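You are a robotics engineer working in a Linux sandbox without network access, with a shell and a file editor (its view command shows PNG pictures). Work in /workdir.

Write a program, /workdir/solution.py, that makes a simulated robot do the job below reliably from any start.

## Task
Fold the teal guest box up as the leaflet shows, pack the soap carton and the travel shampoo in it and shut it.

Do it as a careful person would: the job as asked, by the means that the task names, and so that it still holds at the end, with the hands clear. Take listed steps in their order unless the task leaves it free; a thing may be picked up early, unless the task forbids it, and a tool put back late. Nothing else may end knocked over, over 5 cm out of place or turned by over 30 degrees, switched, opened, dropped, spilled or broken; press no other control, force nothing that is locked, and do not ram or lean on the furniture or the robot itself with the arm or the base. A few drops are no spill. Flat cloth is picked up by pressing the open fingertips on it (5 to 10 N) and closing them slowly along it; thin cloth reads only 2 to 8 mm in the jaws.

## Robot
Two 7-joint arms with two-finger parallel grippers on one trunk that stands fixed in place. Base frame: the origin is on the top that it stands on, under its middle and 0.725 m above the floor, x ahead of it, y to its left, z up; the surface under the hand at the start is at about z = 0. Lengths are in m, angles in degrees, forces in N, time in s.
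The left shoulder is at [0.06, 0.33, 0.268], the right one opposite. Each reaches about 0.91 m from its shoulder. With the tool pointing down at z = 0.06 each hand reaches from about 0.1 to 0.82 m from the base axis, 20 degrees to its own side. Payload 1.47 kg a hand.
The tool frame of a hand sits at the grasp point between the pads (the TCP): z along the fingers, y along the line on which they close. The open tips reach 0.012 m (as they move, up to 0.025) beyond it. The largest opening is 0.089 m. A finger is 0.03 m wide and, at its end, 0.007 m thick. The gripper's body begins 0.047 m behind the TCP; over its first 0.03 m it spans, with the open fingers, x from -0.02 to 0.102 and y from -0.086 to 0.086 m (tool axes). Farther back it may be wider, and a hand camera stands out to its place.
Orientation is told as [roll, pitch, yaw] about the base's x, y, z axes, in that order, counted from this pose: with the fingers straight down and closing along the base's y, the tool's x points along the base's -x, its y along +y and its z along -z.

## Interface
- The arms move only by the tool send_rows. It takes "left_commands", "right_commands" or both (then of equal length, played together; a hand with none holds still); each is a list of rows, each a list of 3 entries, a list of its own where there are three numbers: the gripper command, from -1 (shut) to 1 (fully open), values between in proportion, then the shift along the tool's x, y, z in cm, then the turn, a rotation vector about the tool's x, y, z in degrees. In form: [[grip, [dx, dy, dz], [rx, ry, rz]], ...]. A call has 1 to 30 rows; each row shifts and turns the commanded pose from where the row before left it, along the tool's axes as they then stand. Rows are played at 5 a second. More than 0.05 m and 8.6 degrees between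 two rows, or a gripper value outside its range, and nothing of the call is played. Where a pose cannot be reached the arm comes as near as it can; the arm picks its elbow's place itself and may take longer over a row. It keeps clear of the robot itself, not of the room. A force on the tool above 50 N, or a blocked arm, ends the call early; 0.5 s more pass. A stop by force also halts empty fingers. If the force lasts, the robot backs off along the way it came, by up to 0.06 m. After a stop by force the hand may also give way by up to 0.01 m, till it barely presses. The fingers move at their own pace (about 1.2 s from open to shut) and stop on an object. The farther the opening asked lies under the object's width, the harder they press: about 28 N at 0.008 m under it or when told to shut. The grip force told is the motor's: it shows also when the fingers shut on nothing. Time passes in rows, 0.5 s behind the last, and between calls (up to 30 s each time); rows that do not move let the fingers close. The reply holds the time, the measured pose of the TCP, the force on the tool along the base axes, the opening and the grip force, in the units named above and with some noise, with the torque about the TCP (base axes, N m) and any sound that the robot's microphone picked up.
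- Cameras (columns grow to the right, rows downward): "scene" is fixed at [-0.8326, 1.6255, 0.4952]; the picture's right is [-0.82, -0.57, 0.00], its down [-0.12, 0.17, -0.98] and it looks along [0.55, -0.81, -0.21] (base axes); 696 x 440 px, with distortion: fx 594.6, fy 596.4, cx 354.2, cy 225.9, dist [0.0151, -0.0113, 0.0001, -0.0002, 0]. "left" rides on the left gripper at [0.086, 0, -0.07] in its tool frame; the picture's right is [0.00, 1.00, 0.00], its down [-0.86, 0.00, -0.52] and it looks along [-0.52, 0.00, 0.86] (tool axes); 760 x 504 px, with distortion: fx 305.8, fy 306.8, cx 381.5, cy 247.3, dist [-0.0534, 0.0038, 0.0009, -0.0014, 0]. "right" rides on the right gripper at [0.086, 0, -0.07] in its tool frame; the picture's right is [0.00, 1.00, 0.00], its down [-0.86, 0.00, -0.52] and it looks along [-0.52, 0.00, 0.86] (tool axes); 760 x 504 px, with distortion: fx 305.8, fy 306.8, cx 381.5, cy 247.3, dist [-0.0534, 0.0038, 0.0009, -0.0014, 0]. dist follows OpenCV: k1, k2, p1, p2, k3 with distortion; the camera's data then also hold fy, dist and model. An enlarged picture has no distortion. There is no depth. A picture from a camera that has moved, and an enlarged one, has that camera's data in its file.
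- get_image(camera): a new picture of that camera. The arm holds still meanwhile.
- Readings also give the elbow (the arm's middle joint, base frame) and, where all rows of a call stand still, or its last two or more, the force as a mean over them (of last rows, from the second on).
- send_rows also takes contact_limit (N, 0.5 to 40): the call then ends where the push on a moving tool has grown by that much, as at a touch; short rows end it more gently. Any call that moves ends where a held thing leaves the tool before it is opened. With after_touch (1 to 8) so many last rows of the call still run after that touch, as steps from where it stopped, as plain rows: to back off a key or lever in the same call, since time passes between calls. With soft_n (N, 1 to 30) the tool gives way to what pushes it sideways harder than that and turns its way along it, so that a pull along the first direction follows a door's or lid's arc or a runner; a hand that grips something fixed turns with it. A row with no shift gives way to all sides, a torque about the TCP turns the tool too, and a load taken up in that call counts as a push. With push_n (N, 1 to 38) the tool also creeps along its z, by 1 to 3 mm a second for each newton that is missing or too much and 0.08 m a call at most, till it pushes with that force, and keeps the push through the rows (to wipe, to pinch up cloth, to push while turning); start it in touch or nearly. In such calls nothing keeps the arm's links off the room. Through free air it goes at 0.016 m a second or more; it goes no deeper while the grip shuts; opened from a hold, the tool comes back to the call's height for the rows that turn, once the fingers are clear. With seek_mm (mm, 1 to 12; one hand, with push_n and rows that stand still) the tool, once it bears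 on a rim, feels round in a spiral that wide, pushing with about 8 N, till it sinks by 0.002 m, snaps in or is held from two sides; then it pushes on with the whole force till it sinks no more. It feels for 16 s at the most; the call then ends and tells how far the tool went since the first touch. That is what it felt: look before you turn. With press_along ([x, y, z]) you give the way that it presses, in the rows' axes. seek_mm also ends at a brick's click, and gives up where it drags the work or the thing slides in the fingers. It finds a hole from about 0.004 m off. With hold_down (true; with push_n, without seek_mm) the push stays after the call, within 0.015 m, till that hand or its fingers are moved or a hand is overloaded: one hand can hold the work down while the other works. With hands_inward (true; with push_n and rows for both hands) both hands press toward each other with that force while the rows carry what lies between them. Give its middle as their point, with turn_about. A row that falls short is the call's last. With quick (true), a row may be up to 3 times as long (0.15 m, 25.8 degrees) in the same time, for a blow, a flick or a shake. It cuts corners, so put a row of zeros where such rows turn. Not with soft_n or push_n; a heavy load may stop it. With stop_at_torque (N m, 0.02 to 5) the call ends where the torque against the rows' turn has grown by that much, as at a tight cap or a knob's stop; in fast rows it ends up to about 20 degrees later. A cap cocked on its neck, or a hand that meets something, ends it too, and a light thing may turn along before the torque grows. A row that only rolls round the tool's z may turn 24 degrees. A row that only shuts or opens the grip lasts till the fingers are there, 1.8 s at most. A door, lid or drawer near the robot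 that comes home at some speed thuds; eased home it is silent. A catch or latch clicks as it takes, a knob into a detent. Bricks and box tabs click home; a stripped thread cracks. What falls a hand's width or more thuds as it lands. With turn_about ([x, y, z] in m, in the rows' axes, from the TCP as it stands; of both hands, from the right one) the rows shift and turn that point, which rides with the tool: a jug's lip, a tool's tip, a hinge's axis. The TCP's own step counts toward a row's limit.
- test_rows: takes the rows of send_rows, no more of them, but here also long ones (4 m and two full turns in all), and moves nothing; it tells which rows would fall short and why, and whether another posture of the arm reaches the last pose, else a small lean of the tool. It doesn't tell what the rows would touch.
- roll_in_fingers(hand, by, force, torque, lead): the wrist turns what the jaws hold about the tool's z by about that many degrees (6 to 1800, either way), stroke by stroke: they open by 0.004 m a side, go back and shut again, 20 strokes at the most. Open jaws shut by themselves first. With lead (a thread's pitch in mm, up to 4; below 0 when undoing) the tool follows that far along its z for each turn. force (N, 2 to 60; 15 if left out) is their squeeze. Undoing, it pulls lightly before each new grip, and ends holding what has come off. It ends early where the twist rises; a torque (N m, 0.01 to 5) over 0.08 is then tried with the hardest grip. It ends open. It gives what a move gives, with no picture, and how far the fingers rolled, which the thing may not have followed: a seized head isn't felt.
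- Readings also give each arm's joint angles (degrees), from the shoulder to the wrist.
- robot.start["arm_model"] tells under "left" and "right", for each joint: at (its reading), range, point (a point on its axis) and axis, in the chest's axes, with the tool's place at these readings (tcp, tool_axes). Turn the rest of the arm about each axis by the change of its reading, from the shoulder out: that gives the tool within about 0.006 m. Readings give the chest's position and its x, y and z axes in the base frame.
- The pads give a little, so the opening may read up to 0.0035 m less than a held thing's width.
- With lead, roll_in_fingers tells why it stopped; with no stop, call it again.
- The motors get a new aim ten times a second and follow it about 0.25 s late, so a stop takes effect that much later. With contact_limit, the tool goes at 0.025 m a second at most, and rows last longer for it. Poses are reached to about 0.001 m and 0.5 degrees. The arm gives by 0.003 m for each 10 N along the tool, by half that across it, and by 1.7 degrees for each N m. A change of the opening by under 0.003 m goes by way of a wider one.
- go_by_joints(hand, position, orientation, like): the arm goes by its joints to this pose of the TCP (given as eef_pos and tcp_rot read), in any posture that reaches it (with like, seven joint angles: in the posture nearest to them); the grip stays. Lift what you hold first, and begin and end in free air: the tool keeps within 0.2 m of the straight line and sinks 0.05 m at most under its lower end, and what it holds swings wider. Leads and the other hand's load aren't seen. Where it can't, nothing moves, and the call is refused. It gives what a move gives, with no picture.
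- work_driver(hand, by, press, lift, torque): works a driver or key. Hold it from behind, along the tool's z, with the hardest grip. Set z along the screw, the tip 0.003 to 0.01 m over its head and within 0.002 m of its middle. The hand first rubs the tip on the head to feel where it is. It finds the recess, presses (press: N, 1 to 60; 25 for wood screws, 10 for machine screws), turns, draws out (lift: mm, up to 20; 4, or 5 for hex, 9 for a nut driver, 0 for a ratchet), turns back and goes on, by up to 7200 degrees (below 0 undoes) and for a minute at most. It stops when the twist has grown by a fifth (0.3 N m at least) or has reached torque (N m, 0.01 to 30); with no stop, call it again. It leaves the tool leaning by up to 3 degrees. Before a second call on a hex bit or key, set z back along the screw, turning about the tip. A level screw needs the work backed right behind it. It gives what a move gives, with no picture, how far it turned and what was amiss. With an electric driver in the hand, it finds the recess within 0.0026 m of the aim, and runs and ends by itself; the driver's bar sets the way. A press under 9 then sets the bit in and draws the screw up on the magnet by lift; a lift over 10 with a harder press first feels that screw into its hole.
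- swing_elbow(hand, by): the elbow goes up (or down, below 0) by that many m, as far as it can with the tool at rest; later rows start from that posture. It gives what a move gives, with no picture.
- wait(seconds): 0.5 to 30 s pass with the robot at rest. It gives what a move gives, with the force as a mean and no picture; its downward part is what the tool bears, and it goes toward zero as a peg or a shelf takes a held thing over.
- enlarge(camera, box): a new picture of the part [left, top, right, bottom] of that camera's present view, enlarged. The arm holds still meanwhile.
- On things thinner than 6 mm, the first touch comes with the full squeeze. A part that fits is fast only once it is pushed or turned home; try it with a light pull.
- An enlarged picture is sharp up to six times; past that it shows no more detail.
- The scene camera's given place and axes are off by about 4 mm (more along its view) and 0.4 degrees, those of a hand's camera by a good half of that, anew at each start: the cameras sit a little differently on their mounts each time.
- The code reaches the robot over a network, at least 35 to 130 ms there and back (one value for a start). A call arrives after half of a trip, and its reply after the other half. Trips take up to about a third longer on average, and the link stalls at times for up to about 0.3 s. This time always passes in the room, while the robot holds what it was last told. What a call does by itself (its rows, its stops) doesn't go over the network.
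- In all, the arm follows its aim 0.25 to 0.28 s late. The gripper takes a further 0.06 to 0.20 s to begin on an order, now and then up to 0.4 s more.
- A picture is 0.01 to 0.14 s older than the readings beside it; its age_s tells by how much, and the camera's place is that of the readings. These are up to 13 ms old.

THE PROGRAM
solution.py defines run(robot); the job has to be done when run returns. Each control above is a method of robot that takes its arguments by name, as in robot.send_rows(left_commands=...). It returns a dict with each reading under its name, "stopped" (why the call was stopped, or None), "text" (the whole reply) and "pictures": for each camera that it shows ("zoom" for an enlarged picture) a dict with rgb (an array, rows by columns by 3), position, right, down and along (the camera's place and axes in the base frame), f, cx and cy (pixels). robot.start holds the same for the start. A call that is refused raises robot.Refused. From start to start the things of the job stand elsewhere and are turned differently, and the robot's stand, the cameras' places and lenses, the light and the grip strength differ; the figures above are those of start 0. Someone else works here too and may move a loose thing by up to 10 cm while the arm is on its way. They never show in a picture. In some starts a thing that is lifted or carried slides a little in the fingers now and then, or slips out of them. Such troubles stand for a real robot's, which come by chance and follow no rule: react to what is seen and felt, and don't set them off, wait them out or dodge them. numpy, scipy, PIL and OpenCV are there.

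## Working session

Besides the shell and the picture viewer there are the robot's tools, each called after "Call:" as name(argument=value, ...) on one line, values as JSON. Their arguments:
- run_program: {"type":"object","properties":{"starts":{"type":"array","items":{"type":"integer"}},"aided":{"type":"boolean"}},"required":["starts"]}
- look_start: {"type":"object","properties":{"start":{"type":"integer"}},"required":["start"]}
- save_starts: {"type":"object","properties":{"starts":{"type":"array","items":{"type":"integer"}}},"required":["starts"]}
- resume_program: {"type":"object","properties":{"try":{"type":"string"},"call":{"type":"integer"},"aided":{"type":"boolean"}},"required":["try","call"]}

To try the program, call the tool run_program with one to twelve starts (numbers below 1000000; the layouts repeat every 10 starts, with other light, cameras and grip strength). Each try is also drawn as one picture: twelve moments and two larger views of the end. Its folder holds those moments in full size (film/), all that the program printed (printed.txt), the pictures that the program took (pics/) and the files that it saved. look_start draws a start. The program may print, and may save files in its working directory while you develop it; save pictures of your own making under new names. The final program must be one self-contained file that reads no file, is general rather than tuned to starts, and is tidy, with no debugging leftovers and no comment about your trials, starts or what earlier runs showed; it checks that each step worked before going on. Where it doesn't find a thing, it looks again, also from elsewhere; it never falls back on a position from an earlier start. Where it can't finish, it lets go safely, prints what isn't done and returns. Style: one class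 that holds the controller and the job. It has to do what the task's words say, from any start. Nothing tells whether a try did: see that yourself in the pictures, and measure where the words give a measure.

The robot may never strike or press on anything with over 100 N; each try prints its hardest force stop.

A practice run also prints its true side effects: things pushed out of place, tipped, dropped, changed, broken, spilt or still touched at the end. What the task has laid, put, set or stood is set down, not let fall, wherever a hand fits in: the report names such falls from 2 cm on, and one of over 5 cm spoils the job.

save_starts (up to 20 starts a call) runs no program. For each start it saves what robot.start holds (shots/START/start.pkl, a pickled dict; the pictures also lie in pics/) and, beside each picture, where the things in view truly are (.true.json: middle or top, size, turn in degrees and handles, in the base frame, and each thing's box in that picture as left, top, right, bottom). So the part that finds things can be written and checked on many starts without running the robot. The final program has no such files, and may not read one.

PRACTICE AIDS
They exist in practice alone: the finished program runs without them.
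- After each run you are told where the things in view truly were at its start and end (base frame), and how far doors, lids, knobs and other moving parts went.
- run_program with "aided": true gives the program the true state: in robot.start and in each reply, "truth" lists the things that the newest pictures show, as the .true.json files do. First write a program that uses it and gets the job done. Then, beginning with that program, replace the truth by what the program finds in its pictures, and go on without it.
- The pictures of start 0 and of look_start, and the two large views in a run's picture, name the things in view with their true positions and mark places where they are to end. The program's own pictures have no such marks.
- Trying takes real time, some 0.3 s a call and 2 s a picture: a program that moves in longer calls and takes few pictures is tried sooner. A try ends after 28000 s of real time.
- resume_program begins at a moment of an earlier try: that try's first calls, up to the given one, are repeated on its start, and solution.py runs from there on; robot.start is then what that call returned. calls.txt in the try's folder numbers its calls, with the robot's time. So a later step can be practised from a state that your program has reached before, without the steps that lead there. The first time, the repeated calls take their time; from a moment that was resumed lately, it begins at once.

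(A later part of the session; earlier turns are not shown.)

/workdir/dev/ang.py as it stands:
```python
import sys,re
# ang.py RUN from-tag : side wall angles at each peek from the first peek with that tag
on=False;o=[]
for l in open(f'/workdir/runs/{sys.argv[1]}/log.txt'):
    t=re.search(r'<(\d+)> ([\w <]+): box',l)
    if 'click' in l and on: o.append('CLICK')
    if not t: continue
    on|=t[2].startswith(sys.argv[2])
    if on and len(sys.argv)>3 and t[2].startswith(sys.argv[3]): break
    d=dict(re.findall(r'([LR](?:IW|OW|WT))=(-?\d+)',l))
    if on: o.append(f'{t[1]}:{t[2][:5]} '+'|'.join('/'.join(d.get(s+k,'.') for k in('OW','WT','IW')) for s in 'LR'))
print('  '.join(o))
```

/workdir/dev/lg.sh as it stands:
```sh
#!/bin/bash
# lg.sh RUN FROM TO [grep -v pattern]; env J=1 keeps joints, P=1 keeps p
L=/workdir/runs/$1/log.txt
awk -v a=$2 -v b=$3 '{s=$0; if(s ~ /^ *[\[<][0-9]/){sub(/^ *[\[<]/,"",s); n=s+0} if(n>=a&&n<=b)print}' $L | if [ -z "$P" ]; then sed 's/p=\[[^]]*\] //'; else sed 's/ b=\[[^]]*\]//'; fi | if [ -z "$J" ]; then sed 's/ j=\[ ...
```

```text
truly, parts that move: teal guest box left front ear turns from 90 (shut) to 0 (open) degrees: -0 at the start, -48.6 to 171 on the way, 87.1 at the end; teal guest box front wall turns from 90 (shut) to 0 (open) degrees: 0 at the start, 0 to 156.5 on the way, 80.6 at the end; teal guest box right front ear turns from 90 (shut) to 0 (open) degrees: -0 at the start, -48.6 to 166.3 on the way, 85.1 at the end; teal guest box left outer wall turns from 90 (shut) to 0 (open) degrees: -0 at the start, -0.1 to 81.9 on the way, 18.8 at the end; teal guest box left wall top turns from 90 (shut) to 0 (open) degrees: 0 at the start, -3.5 to 12.5 on the way, 1.2 at the end; teal guest box left inner wall turns from 90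 (shut) to 0 (open) degrees: 0 at the start, 0 to 105.9 on the way, 52.7 at the end; teal guest box left back ear turns from 90 (shut) to 0 (open) degrees: 0 at the start, 0 to 162.2 on the way, 89.5 at the end; teal guest box right outer wall turns from 90 (shut) to 0 (open) degrees: -0 at the start, -0.1 to 82.2 on the way, 14.7 at the end
[145 223s] press_against<lever<fold_flap l p=[0.20 5] row 3 (right hand): the force on the tool passed its limit at 54 N 
[187 290s] crease_rim<crease_side_flaps l p=[0.293 0] row 1 (right hand): the force on the tool passed its limit at 50 N 
[267 415s] crease_rim<crease_side_flaps r p=[ 0.29 34] row 1 (left hand): the force on the tool passed its limit at 50 N 
NO LOCK
FAILED set up and lock the walls 324 GiveUp('no lock')

start 4: the program ran to its end; ended at 520 s after 360 calls; force stops 2, the hardest at 51 N; side effects: guestbox left back ear is still touched; guestbox right inner is still touched; picture: runs/039_start4/film.png
truly, at the start (base frame, m): teal guest box middle [0.18, 0.03, 0.001], turned 27.0 degrees; soap carton middle [0.208, 0.438, 0.012], turned -126.0 degrees; teal guest box inside top [0.178, 0.033, 0.002], turned 27.0 degrees; teal guest box right front ear middle [0.32, 0.004, 0.001], turned to -0.0 degrees (shut 90.0, open 0.0); teal guest box right inner wall middle [0.342, 0.111, 0.001], turned to 0.0 degrees (shut 90.0, open 0.0); teal guest box right wall top middle [0.315, 0.098, 0.001], turned to 0.0 degrees (shut 90.0, open 0.0); teal guest box right outer wall middle [0.287, 0.084, 0.001], turned to -0.0 degrees (shut 90.0, open 0.0); teal guest box front wall middle [0.219, -0.048, 0.001], turned to 0.0 degrees (shut 90.0, open 0.0); teal guest box right back ear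 middle [0.243, 0.158, 0.001], turned to 0.0 degrees (shut 90.0, open 0.0); leaflet middle [0.454, 0.299, 0.133], turned -80.0 degrees; teal guest box left front ear middle [0.116, -0.098, 0.001], turned to -0.0 degrees (shut 90.0, open 0.0); teal guest box back wall middle [0.14, 0.108, 0.001], turned to -0.0 degrees (shut 90.0, open 0.0)
truly, at the end (base frame, m): teal guest box middle [0.288, 0.013, 0.001], turned 89.0 degrees; soap carton middle [0.208, 0.438, 0.012], turned -126.0 degrees; teal guest box inside top [0.284, 0.013, 0.002], turned 89.0 degrees; travel shampoo middle [0.215, -0.345, 0.021], turned 108.0 degrees; teal guest box left back ear middle [0.253, -0.074, 0.03], turned to 90.9 degrees (shut 90.0, open 0.0); teal guest box right inner wall middle [0.291, 0.173, 0.029], turned to 80.4 degrees (shut 90.0, open 0.0); teal guest box left outer wall middle [0.285, -0.104, 0.014], turned to 24.7 degrees (shut 90.0, open 0.0); teal guest box right wall top middle [0.291, 0.164, 0.001], turned to -2.8 degrees (shut 90.0, open 0.0); teal guest box right outer wall middle [0.29, 0.133, 0.001], turned to 0.2 degrees (shut 90.0, open 0.0); teal guest box left front ear middle [0.323, -0.077, 0.033], turned to 87.3 degrees (shut 90.0, open 0.0); teal guest box left inner wall middle [0.284, -0.132, 0.06], turned to 12.8 degrees (shut 90.0, open 0.0); teal guest box left wall top middle [0.284, -0.131, 0.029], turned to 50.6 degrees (shut 90.0, open 0.0); teal guest box right front ear middle [0.328, 0.103, 0.033], turned to 85.6 degrees (shut 90.0, open 0.0); teal guest box right back ear middle [0.257, 0.104, 0.029], turned to 85.7 degrees (shut 90.0, open 0.0); teal guest box back wall middle [0.229, 0.015, 0.031], turned to 89.2 degrees (shut 90.0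, open 0.0); teal guest box left lid wing middle [0.185, -0.088, 0.103], turned to 1.0 degrees (shut 90.0, open 0.0)
truly, parts that move: teal guest box right front ear turns from 90 (shut) to 0 (open) degrees: -0 at the start, -23 to 167.7 on the way, 85.6 at the end; teal guest box right inner wall turns from 90 (shut) to 0 (open) degrees: 0 at the start, 0 to 109 on the way, 80.4 at the end; teal guest box right wall top turns from 90 (shut) to 0 (open) degrees: 0 at the start, -3.2 to 11.9 on the way, -2.8 at the end; teal guest box right outer wall turns from 90 (shut) to 0 (open) degrees: -0 at the start, -0.1 to 83.4 on the way, 0.2 at the end; teal guest box front wall turns from 90 (shut) to 0 (open) degrees: 0 at the start, -0.1 to 153.9 on the way, 80.1 at the end; teal guest box right back ear turns from 90 (shut) to 0 (open) degrees: 0 at the start, 0 to 162.5 on the way, 85.7 at the end; teal guest box left front ear turns from 90 (shut) to 0 (open) degrees: -0 at the start, -23 to 169 on the way, 87.3 at the end; teal guest box back wall turns from 90 (shut) to 0 (open) degrees: -0 at the start, -0.2 to 89.2 on the way, 89.2 at the end
[53 49s] rise<travel<travel r p=[ 0.134 -0.217  0. the arm would meet the robot's body; short by 0.018 m and 0.0 degrees)
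Trying again: the right arm did not get where it was sent.
Trying again: the shampoo is not where it was.
[186 228s] press_against<lever<fold_flap l p=[0.20 2] row 3 (right hand): the force on the tool passed its limit at 51 N 
[270 357s] crease_rim<crease_side_flaps l p=[0.291 8] row 1 (right hand): the force on the tool passed its limit at 50 N 
FAILED set up and lock the walls 360 Failed('the left arm did not get where it was sent')

start 6: the program ran to its end; ended at 784 s after 510 calls; force stops 1, the hardest at 50 N; side effects: none; picture: runs/039_start6/film.png
truly, at the start (base frame, m): teal guest box middle [0.191, -0.068, 0.001], turned 137.0 degrees; soap carton middle [0.174, 0.212, 0.012], turned 38.0 degrees; teal guest box inside top [0.188, -0.071, 0.002], turned 137.0 degrees; travel shampoo middle [0.064, -0.527, 0.011], turned 125.0 degrees; leaflet middle [0.515, -0.14, 0.133], turned -94.0 degrees; teal guest box left front ear middle [0.333, -0.082, 0.001], turned to -0.0 degrees (shut 90.0, open 0.0); teal guest box front wall middle [0.25, -0.004, 0.001], turned to 0.0 degrees (shut 90.0, open 0.0); teal guest box left inner wall middle [0.325, -0.192, 0.001], turned to 0.0 degrees (shut 90.0, open 0.0); teal guest box left wall top middle [0.302, -0.171, 0.001], turned to 0.0 degrees (shut 90.0, open 0.0); teal guest box left outer wall middle [0.279, -0.15, 0.001], turned to -0.0 degrees (shut 90.0, open 0.0); teal guest box left back ear middle [0.216, -0.209, 0.001], turned to 0.0 degrees (shut 90.0, open 0.0)
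truly, at the end (base frame, m): teal guest box middle [0.278, -0.035, 0.001], turned 122.0 degrees; soap carton middle [0.259, -0.009, 0.014], turned 31.0 degrees; teal guest box inside top [0.275, -0.037, 0.002], turned 122.0 degrees; travel shampoo middle [0.292, -0.068, 0.013], turned 31.0 degrees; teal guest box tuck flap middle [0.316, -0.012, 0.146], turned to 16.9 degrees (shut 90.0, open 0.0); teal guest box lid middle [0.26, -0.047, 0.097], turned to 53.9 degrees (shut 90.0, open 0.0); teal guest box right lid wing middle [0.229, 0.033, 0.082], turned to 87.8 degrees (shut 90.0, open 0.0); teal guest box left lid wing middle [0.317, -0.109, 0.082], turned to 87.8 degrees (shut 90.0, open 0.0); teal guest box right wall top middle [0.231, 0.04, 0.059], turned to 87.7 degrees (shut 90.0, open 0.0); teal guest box right front ear middle [0.261, 0.058, 0.03], turned to 89.5 degrees (shut 90.0, open 0.0); teal guest box left wall top middle [0.325, -0.11, 0.059], turned to 87.3 degrees (shut 90.0, open 0.0); teal guest box front wall middle [0.33, -0.003, 0.03], turned to 86.0 degrees (shut 90.0, open 0.0); teal guest box right outer wall middle [0.23, 0.042, 0.03], turned to 89.5 degrees (shut 90.0, open 0.0); teal guest box right inner wall middle [0.233, 0.038, 0.031], turned to 91.6 degrees (shut 90.0, open 0.0); teal guest box left front ear middle [0.354, -0.092, 0.03], turned to 89.5 degrees (shut 90.0, open 0.0); teal guest box left inner wall middle [0.324, -0.108, 0.031], turned to 91.9 degrees (shut 90.0, open 0.0)
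truly, parts that move: teal guest box left front ear turns from 90 (shut) to 0 (open) degrees: -0 at the start, -67.3 to 166.8 on the way, 89.5 at the end; teal guest box front wall turns from 90 (shut) to 0 (open) degrees: 0 at the start, 0 to 161.1 on the way, 86 at the end; teal guest box left inner wall turns from 90 (shut) to 0 (open) degrees: 0 at the start, 0 to 100.8 on the way, 91.9 at the end; teal guest box left wall top turns from 90 (shut) to 0 (open) degrees: 0 at the start, -3.2 to 96.1 on the way, 87.3 at the end; teal guest box left outer wall turns from 90 (shut) to 0 (open) degrees: -0 at the start, -0.1 to 90.6 on the way, 89.5 at the end; teal guest box left back ear turns from 90 (shut) to 0 (open) degrees: 0 at the start, 0 to 161 on the way, 89.5 at the end; teal guest box right front ear turns from 90 (shut) to 0 (open) degrees: -0 at the start, -67.3 to 168.7 on the way, 89.5 at the end; teal guest box right outer wall turns from 90 (shut) to 0 (open) degrees: -0 at the start, -0 to 90.5 on the way, 89.5 at the end
[231 366s] touch_down<lever<fold_flap r p=[ 0.296  2] row 3 (right hand): the force on the tool passed its limit at 50 N 
LOCK -1
LOCK 1
[371 569s] press_rims<set_up_walls l p=[0.291 0.07 0.9 j=[-26 -31  77 151  44  46 107]  heard: click, click, click, click
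[371 569s] press_rims<set_up_walls r p=[ 0.297 -0. 1.1 j=[ 32 -11  13 156   4  35 129]  heard: click, click, click, click
```

```bash
cd /workdir/dev; for s in 7 27 37 12 6 2 1; do echo "== $s"; python3 ang.py 039_start$s raised check_item | sed 's/  /\n/g' | grep -v "check\|fold_\|carry" | tr '\n' ' ' | cut -c1-1300; echo; done
```

```text
== 7
162:raise ././.|82/-3/10 164:clamp ././.|82/6/3 166:half ././.|45/51/4 168:bent ././.|6/93/7 170:creas ././.|23/47/18 190:pushe ././.|23/47/18 216:pushe 7/12/75|23/47/18 226:raise 81/-4/11|23/47/18 228:clamp 81/6/4|23/47/18 230:half 44/52/4|23/47/18 232:bent 5/94/7|23/47/18 234:creas 23/47/17|23/47/18 257:besid 23/47/17|23/44/18 259:risin 23/47/17|40/44/18 262:outer 23/47/17|87/44/18 264:closi 23/47/17|88/57/34 266:closi 23/47/17|89/62/60 268:closi 23/47/17|89/59/88 270:closi 23/47/17|89/60/101 272:closi 23/47/17|89/60/106 274:nearl 23/47/17|90/63/114 276:shut 23/47/17|90/65/115 278:opene 23/47/17|89/66/102 280:low p 23/47/17|90/70/110 282:opene 23/47/17|89/69/98 286:pulle 23/47/17|90/76/104 288:opene 23/47/17|90/76/103 290:holdi 23/47/17|90/76/104 296:besid 23/46/17|90/76/104 298:risin 41/46/17|90/76/104 301:outer 91/46/17|90/76/104 303:closi 90/56/30|90/76/104 305:closi 91/76/43|90/76/105 308:closi 91/83/62|90/76/104 310:closi 90/84/76|90/76/104 312:closi 90/81/82|90/76/104 316:nearl 90/76/103|90/76/104 318:shut 90/77/102|90/76/104 320:opene 90/78/101|90/76/104 322:holdi 90/78/102|90/76/104 327:set_u 90/78/101|90/76/103 334:press 90/82/98|90/80/99 336:press 90/86/93|90/85/94 CLICK CLICK 339:press 90/87/92|91/87/92 342:set_u 90/87/92|90/87/92 

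== 27
152:raise 2/./.|86/-3/6 154:clamp ././.|87/./3 156:half ././.|48/47/4 158:bent ././.|5/96/4 160:creas ././.|24/49/16 180:pushe ././.|24/49/16 203:pushe 6/12/78|24/49/16 212:raise 87/-3/5|24/49/16 214:clamp 87/./3|24/49/16 216:half 48/45/5|24/49/16 218:bent 6/95/5|24/49/16 220:creas 23/48/16|24/49/16 242:besid 24/48/17|23/45/16 244:risin 24/48/17|42/45/19 247:outer 24/48/17|88/45/20 249:closi 24/48/17|90/57/29 251:closi 24/48/17|88/71/46 253:closi 24/48/17|89/78/67 255:closi 24/48/17|89/89/71 257:closi 24/48/17|89/94/70 259:nearl 24/48/17|90/75/101 261:shut 24/48/17|90/74/106 263:opene 24/48/17|90/78/102 266:holdi 24/48/17|90/80/99 271:besid 23/42/17|90/80/100 273:risin 38/47/24|90/80/100 276:outer 88/47/24|90/80/100 278:closi 90/59/32|90/81/100 280:closi 90/76/46|90/81/100 282:closi 90/85/59|90/80/100 284:closi 90/87/75|90/81/100 286:closi 90/88/76|90/81/100 288:nearl 89/79/94|90/81/100 290:shut 90/74/106|90/81/100 292:opene 90/76/103|90/81/100 294:holdi 90/77/103|90/81/100 299:set_u 90/77/102|90/81/99 305:press 90/82/97|90/83/96 CLICK CLICK 307:press 90/88/92|90/88/91 309:press 90/88/91|90/88/91 312:set_u 90/88/91|90/88/91 

== 37
155:raise ././.|81/-3/11 157:clamp ././.|82/6/4 159:half ././.|45/52/8 161:bent ././.|5/91/10 163:creas ././.|25/46/18 182:pushe ././.|25/46/18 205:pushe 7/12/77|25/46/18 214:raise 80/-3/12|25/46/18 216:clamp 82/6/4|25/46/19 218:half 45/51/7|25/46/19 220:bent 6/94/7|25/46/19 222:creas 26/47/17|25/46/19 242:besid 25/47/17|23/43/19 244:risin 25/47/17|42/43/19 247:outer 25/47/17|86/43/19 249:closi 25/47/17|86/55/34 251:closi 25/47/17|87/69/51 253:closi 25/47/17|89/75/72 255:closi 25/47/17|89/75/89 257:closi 25/47/17|89/76/91 259:nearl 25/47/17|89/76/98 261:shut 25/47/17|90/74/107 263:opene 25/47/17|90/74/106 265:holdi 25/47/17|90/75/106 270:besid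 24/41/17|90/75/105 272:risin 41/41/17|90/75/105 275:outer 88/41/17|90/75/105 277:closi 88/57/31|90/75/105 280:closi 90/73/46|90/75/105 282:closi 89/82/62|90/75/105 284:closi 89/84/76|90/75/105 286:closi 90/83/80|90/75/105 288:nearl 89/79/94|90/75/105 290:shut 90/74/107|90/75/105 292:opene 90/74/105|90/75/105 294:holdi 90/75/105|90/75/105 299:set_u 90/75/104|90/75/104 305:press 90/79/100|90/79/100 307:press 90/85/94|90/84/95 CLICK CLICK 310:press 90/88/92|90/87/92 313:set_u 90/88/92|90/87/92 

== 12
206:raise ././.|84/-3/8 208:clamp ././.|86/4/2 210:half ././.|48/50/4 212:bent ././.|6/94/6 214:creas ././.|25/48/16 236:pushe ././.|25/48/. 259:pushe 7/12/78|25/48/16 270:raise 84/-4/8|25/48/16 272:clamp 86/3/2|25/48/16 274:half 47/51/3|25/48/16 276:bent 6/92/7|25/48/16 278:creas 26/47/15|25/48/16 299:besid 26/47/16|24/44/16 301:risin 26/47/16|41/44/18 304:outer 26/47/16|88/44/20 306:closi 26/47/16|87/57/31 308:closi 26/47/16|89/74/46 310:closi 26/47/16|89/88/59 312:closi 26/47/16|89/92/68 314:closi 26/47/16|89/94/71 316:nearl 26/47/16|89/81/91 319:shut 26/47/16|90/82/99 321:opene 26/47/16|90/82/98 323:holdi 26/47/16|90/83/98 331:besid 24/42/16|90/83/97 333:risin 42/42/19|90/83/97 336:outer 87/45/22|90/83/97 338:closi 88/57/31|90/83/97 340:closi 90/75/43|90/83/97 342:closi 90/85/59|90/83/97 344:closi 90/89/70|90/83/97 346:closi 90/89/75|90/83/97 348:nearl 89/80/92|90/83/97 351:shut 90/78/102|90/83/97 353:opene 90/78/101|90/83/97 355:holdi 90/79/101|90/83/97 360:set_u 90/79/100|90/83/96 368:press 90/85/94|90/86/94 CLICK CLICK 370:press 90/88/92|90/88/91 373:press 90/88/91|90/88/91 376:set_u 90/88/92|90/88/91 

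== 6
190:raise ././.|83/-3/9 192:clamp ././.|85/4/2 194:half ././.|46/53/. 196:bent ././.|6/97/2 198:creas ././.|24/50/13 217:pushe ././.|24/50/. 245:pushe ././.|24/50/14 267:pushe 8/12/82|24/49/14 276:raise 82/-3/9|24/49/14 278:clamp 82/5/3|25/49/14 280:half 46/52/.|25/49/14 282:bent 7/96/2|25/49/14 284:creas 22/49/15|25/49/14 304:besid 23/49/15|25/49/14 306:risin 42/49/15|25/49/14 309:outer 90/49/15|25/49/14 311:closi 90/56/28|25/49/14 313:closi 90/74/44|25/49/14 315:closi 89/81/63|25/49/14 317:closi 89/90/69|25/49/14 319:closi 89/96/67|25/49/14 321:nearl 89/82/90|25/49/14 324:shut 90/80/100|25/49/14 326:opene 90/80/99|25/49/14 328:holdi 90/81/99|25/49/14 335:besid 90/82/99|24/46/14 337:risin 90/82/99|41/46/14 340:outer 90/82/99|88/46/14 342:closi 90/82/99|88/58/28 344:closi 90/82/99|88/77/41 346:closi 90/82/99|89/86/58 348:closi 90/82/99|89/91/70 350:closi 90/82/99|89/91/73 352:nearl 90/82/99|89/81/90 355:shut 90/82/99|90/79/102 357:opene 90/82/99|90/79/100 359:holdi 90/82/99|90/80/101 364:set_u 90/82/98|90/80/100 370:press 90/85/95|90/84/96 CLICK CLICK 372:press 90/87/92|90/88/92 375:press 91/87/92|90/88/92 378:set_u 90/87/92|90/88/92 

== 2
164:raise ././.|81/-3/12 166:clamp ././.|62/150/-103 168:half ././.|23/142/-65 170:bent ././.|./169/-61 172:creas ././.|14/89/-30 193:pushe ././.|14/89/. 216:pushe 5/12/79|14/89/-30 227:raise 80/-3/12|14/89/-30 229:clamp 50/139/-71|15/89/-30 231:half 20/129/-48|15/89/-30 233:bent ./169/-61|15/89/-30 235:creas 14/87/-25|15/89/-30 254:besid 15/87/-25|13/89/-27 256:risin 15/87/-25|34/89/-27 259:outer 15/87/-25|88/84/-27 261:closi 15/87/-25|88/88/-5 263:closi 15/87/-25|88/90/27 265:closi 15/87/-25|90/101/45 267:closi 15/87/-25|90/102/59 269:closi 15/87/-25|90/102/62 271:nearl 15/87/-25|89/85/85 273:shut 15/87/-25|90/79/101 CLICK 275:opene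 15/87/-25|90/90/90 278:holdi 15/87/-25|90/91/90 286:besid 15/87/-25|90/91/90 288:risin 33/87/-25|90/91/90 291:outer 73/168/-104|90/91/90 293:closi 74/170/-84|90/91/89 295:closi 80/170/-84|90/91/89 297:closi 80/170/-83|90/91/89 299:closi 80/170/-82|90/91/89 301:closi 75/170/-86|90/91/89 303:nearl 70/170/-81|90/91/89 305:shut 70/170/-81|90/91/89 307:opene 71/170/-82|90/91/89 309:low p 71/170/-81|90/91/89 311:opene 72/170/-84|90/91/89 315:pulle 74/169/-84|90/91/89 317:opene 74/164/-80|90/91/89 

== 1
176:raise ././.|83/-3/9 178:clamp ././.|84/5/2 180:half ././.|47/52/. 182:bent ././.|6/98/. 184:creas ././.|26/50/13 205:pushe ././.|26/50/14 228:pushe 7/12/77|26/50/14 240:raise 82/-4/10|26/50/14 242:clamp 71/./32|26/50/14 244:half 29/7/62|26/50/14 246:bent ./4/101|26/50/14 248:creas 21/./50|26/49/14 269:besid 20/./50|24/45/14 271:risin 20/./50|41/45/14 274:outer 20/./50|85/46/17 276:closi 20/./50|87/59/28 278:closi 20/./50|87/70/50 280:closi 20/./50|89/82/65 282:closi 20/./50|89/86/77 284:closi 20/./50|89/88/78 286:nearl 20/./50|89/81/91 288:shut 20/./50|90/74/106 290:opene 20/./50|90/77/102 292:holdi 20/./50|90/79/102 301:besid ./-2/81|90/79/101 303:risin ././116|90/79/101 306:outer 17/8/128|90/79/101 308:closi 12/6/120|90/79/101 310:closi 12/./71|90/79/101 312:closi 12/./71|90/79/101 314:closi 12/./71|90/79/101 316:closi 12/./71|90/79/101 318:nearl 12/./71|90/79/101 320:shut 12/./71|90/79/101 322:opene 12/./71|90/79/101 324:low p 12/./71|90/79/101 326:opene 12/./71|90/79/101 330:pulle 12/./71|90/79/101 332:opene 12/./71|90/79/101 
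```

```bash
cd /workdir/dev; n=$(grep "DONE pack" ../runs/039_start27/log.txt | grep -o "[0-9]*" | head -1); W=210 ./lg.sh 039_start27 $((n+20)) 500 "by_joints\|rise<\|route" | sed 's/ [LR][BF]E=90//g; s/ [LR]OW=90//g; s/ [LR]IW=9[0-9]//g; s/ [LR]WT=8[0-9]//g; s/<crease_lid_flaps//'
```

```text
384 let_go l b=[62.2 27.8 257.2] e=[0.1 0. -0.9]/0 F=[0.1,0.6,-0.3] w=35.0 
385 travel<sweep_wing l b=[107.8 72.5 135.9] e=[-0.5 -0.3 -1.]/0 F=[-0.5,0.1,-0.7] w=0.2 
386 sweep_wing l b=[57.4 28.6 128.8] e=[-0.1 0.1 -0.4]/0 F=[1.8,0.6,0.1] w=0.2 O=[-2 -2 4] 
 <387> swept: box=[0.291,0.001,0.001] yaw=91.0 tilt=0 BW=84 FW=84 LLWg=84 L=15 RLWg=162 TF=2
388 sweep_wing l b=[141.6 22.2 127.4] e=[-0.8 -0.9 -0.5]/0 F=[0.4,0.2,-0.9] w=0.2 
 <390> sweep_wing: box=[0.291,0.001,0.001] yaw=91.0 tilt=0 LLWg=84 L=15 RLWg=84
391 crease_lid_flaps r b=[-56.8 77.3 202.2] e=[0.3 -0.2 1.4]/0 F=[1.1,0.8,0.2] w=2.1 
392 travel<pinch l b=[49.7 -62.2 104.8] e=[-0.5 -0.3 -0.6]/0 F=[0.3,-1.1,0.1] w=30.1 
 <393> check_box<pinch: box=[0.292,0.001,0.001] yaw=90.0 tilt=0 BW=84 FW=84 LLWg=84 RLWg=84
394 pinch l b=[50.2 -61.2 44.7] e=[0.3 -0.9 -0.7]/0 F=[-0.4,0.0,0.2] w=30.1 
395 set_gap<grip_card<pinch l b=[50.9 -60.5 45.5] e=[-0.4 -0.2 0.1]/1 F=[0.1,0.5,2.7] w=2.6 
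396 crease_lid_flaps r b=[-58.6 127.3 155.1] e=[1. -0.6 2.4]/0 F=[1.1,-1.6,0.0] w=2.1 O=[-2 0 3] 
 <397> tuck: box=[0.29,0.001,0.001] yaw=90.0 tilt=0 BW=84 FW=85 LLWg=84 L=-41 TF=99
 <398> tuck: box=[0.29,0.001,0.001] yaw=90.0 tilt=0 BW=84 FW=85 LLWg=84 L=-41 TF=99
399 crease_lid_flaps r b=[-57.7 68.8 193.8] e=[0.9 -0.7 1.7]/0 F=[0.3,-3.2,-0.8] w=2.1 O=[-1 2 4] 
400 set_gap<let_go r b=[-57.2 69.3 193.7] e=[0.4 -0.2 1.7]/1 F=[-0.4,0.9,0.1] w=49.9 O=[-2 1 4] 
401 let_go r b=[-63.1 30.1 239.2] e=[0.6 -0.9 1.9]/1 F=[0.2,-0.8,0.0] w=49.9 O=[-1 1 4] 
402 set_gap<let_go l b=[51. -60.7 44.8] e=[-0.1 -0. -0.6]/0 F=[-0.6,0.0,-0.3] w=29.7 
403 let_go l b=[50.7 -60.5 104.8] e=[-0.4 -0.3 -0.6]/0 F=[-0.9,-0.5,0.1] w=29.7 
405 travel<park<make_room r b=[-251.6 2. 119.7] e=[0. -0.6 -0.3]/0 F=[0.0,-0.2,-0.5] w=49.9 
407 travel<overview l b=[-0.6 -17.7 249.2] e=[-0.3 -0.6 -0.8]/0 F=[0.2,-0.4,0.0] w=88.8 
 <408> overview: box=[0.291,0.001,0.001] yaw=91.0 tilt=0 BW=84 FW=85 LLWg=84 L=-5 RLWg=84 TF=51
 <408> DONE crease the lid's flaps
410 travel<shut_lid r b=[-182.4 -93.1 139.3] e=[-0.4 -0.9 -0.7]/0 F=[-0.5,0.7,0.1] w=0.4 
411 travel<shut_lid r b=[-169.9 -109.8 140.1] e=[-0.2 0.1 0.1]/0 F=[-0.4,-0.7,0.2] w=0.4 
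412 travel<shut_lid l b=[-0.5 -18.6 249.] e=[-0.4 -0.2 -1.]/0 F=[0.1,0.4,0.2] w=0.0 
414 travel<shut_lid l b=[50.2 121.5 146.1] e=[-0. 0.2 0.8]/0 F=[0.5,0.0,-0.2] w=0.0 
415 shut_lid l b=[50.4 -4.3 103.8] e=[0.3 0.4 -0.2]/0 F=[-0.2,-0.4,0.3] w=0.0 
 <416> shut_lid: box=[0.348,-0.003,0.0] yaw=59.0 tilt=3 BW=84 LLWg=84 L=11 RLWg=83 TF=52
417 travel<shut_lid r b=[-42.4 -111.8 82.6] e=[0. 0.6 -0.1]/0 F=[1.0,-0.6,0.4] w=0.4 
418 shut_lid r b=[-43.5 -87.7 63.8] e=[0.6 -0.7 0.1]/1 F=[1.3,-2.1,-0.2] w=0.4 O=[-2 2 1] 
 <419> bending: box=[0.343,-0.001,0.001] yaw=48.0 tilt=0 BW=84 FW=85 LLWg=84 L=16 RLWg=83 TF=96
420 shut_lid r b=[-46. -60.7 63.4] e=[0.1 -0.4 -0.1]/0 F=[0.7,-1.2,1.5] w=0.4 
 <421> bent: box=[0.337,-0.003,0.001] yaw=39.0 tilt=0 BW=84 FW=85 LLWg=84 L=18 RLWg=83 TF=107
 <422> bent: box=[0.337,-0.003,0.001] yaw=39.0 tilt=0 BW=84 FW=85 LLWg=84 L=18 RLWg=83 TF=107
423 shut_lid l b=[53.2 -13.3 99.6] e=[5.4 0.5 6.1]/1 F=[2.0,3.8,9.3] w=0.0 O=[-1 -6 -2] 
 <424> entered: box=[0.337,-0.023,0.006] yaw=-14.0 tilt=11 BW=84 FW=85 LLWg=84 L=26 RLWg=83 TF=87
425 shut_lid r b=[-46.3 -81.2 74.] e=[0.3 -0.9 0.6]/1 F=[-0.8,-1.4,0.5] w=0.4 O=[2 2 5] 
427 shut_lid l b=[52.2 -13.9 82.3] e=[-0.2 2.7 26.]/0 F=[1.3,1.9,1.0] w=0.0 O=[-2 -3 1] row 5 (left hand): touch
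 <428> pressed: box=[0.342,-0.026,0.0] yaw=-7.0 tilt=12 BW=84 FW=85 LLWg=84 L=27 RLWg=83 TF=38
431 shut_lid r b=[-113. -134. 140.] e=[0.7 -1.8 0.]/1 F=[0.0,0.3,0.0] w=0.4 
433 travel<park<shut_lid r b=[-223.2 -85.6 121.8] e=[0.1 -0.3 -1.]/0 F=[-1.0,0.0,0.0] w=0.4 
434 travel<park<shut_lid r b=[-241.8 -77.8 119.] e=[0.2 -0.3 -1.]/0 F=[0.2,0.3,-0.4] w=0.4 
436 travel<overview<shut_lid l b=[-19.4 33.4 249.9] e=[-0.6 0.6 -0.1]/0 F=[0.2,0.8,-0.5] w=89.0 
 <437> overview<shut_lid: box=[0.532,-0.063,-0.633] yaw=49.0 tilt=90
 <437> DONE shut the lid
```

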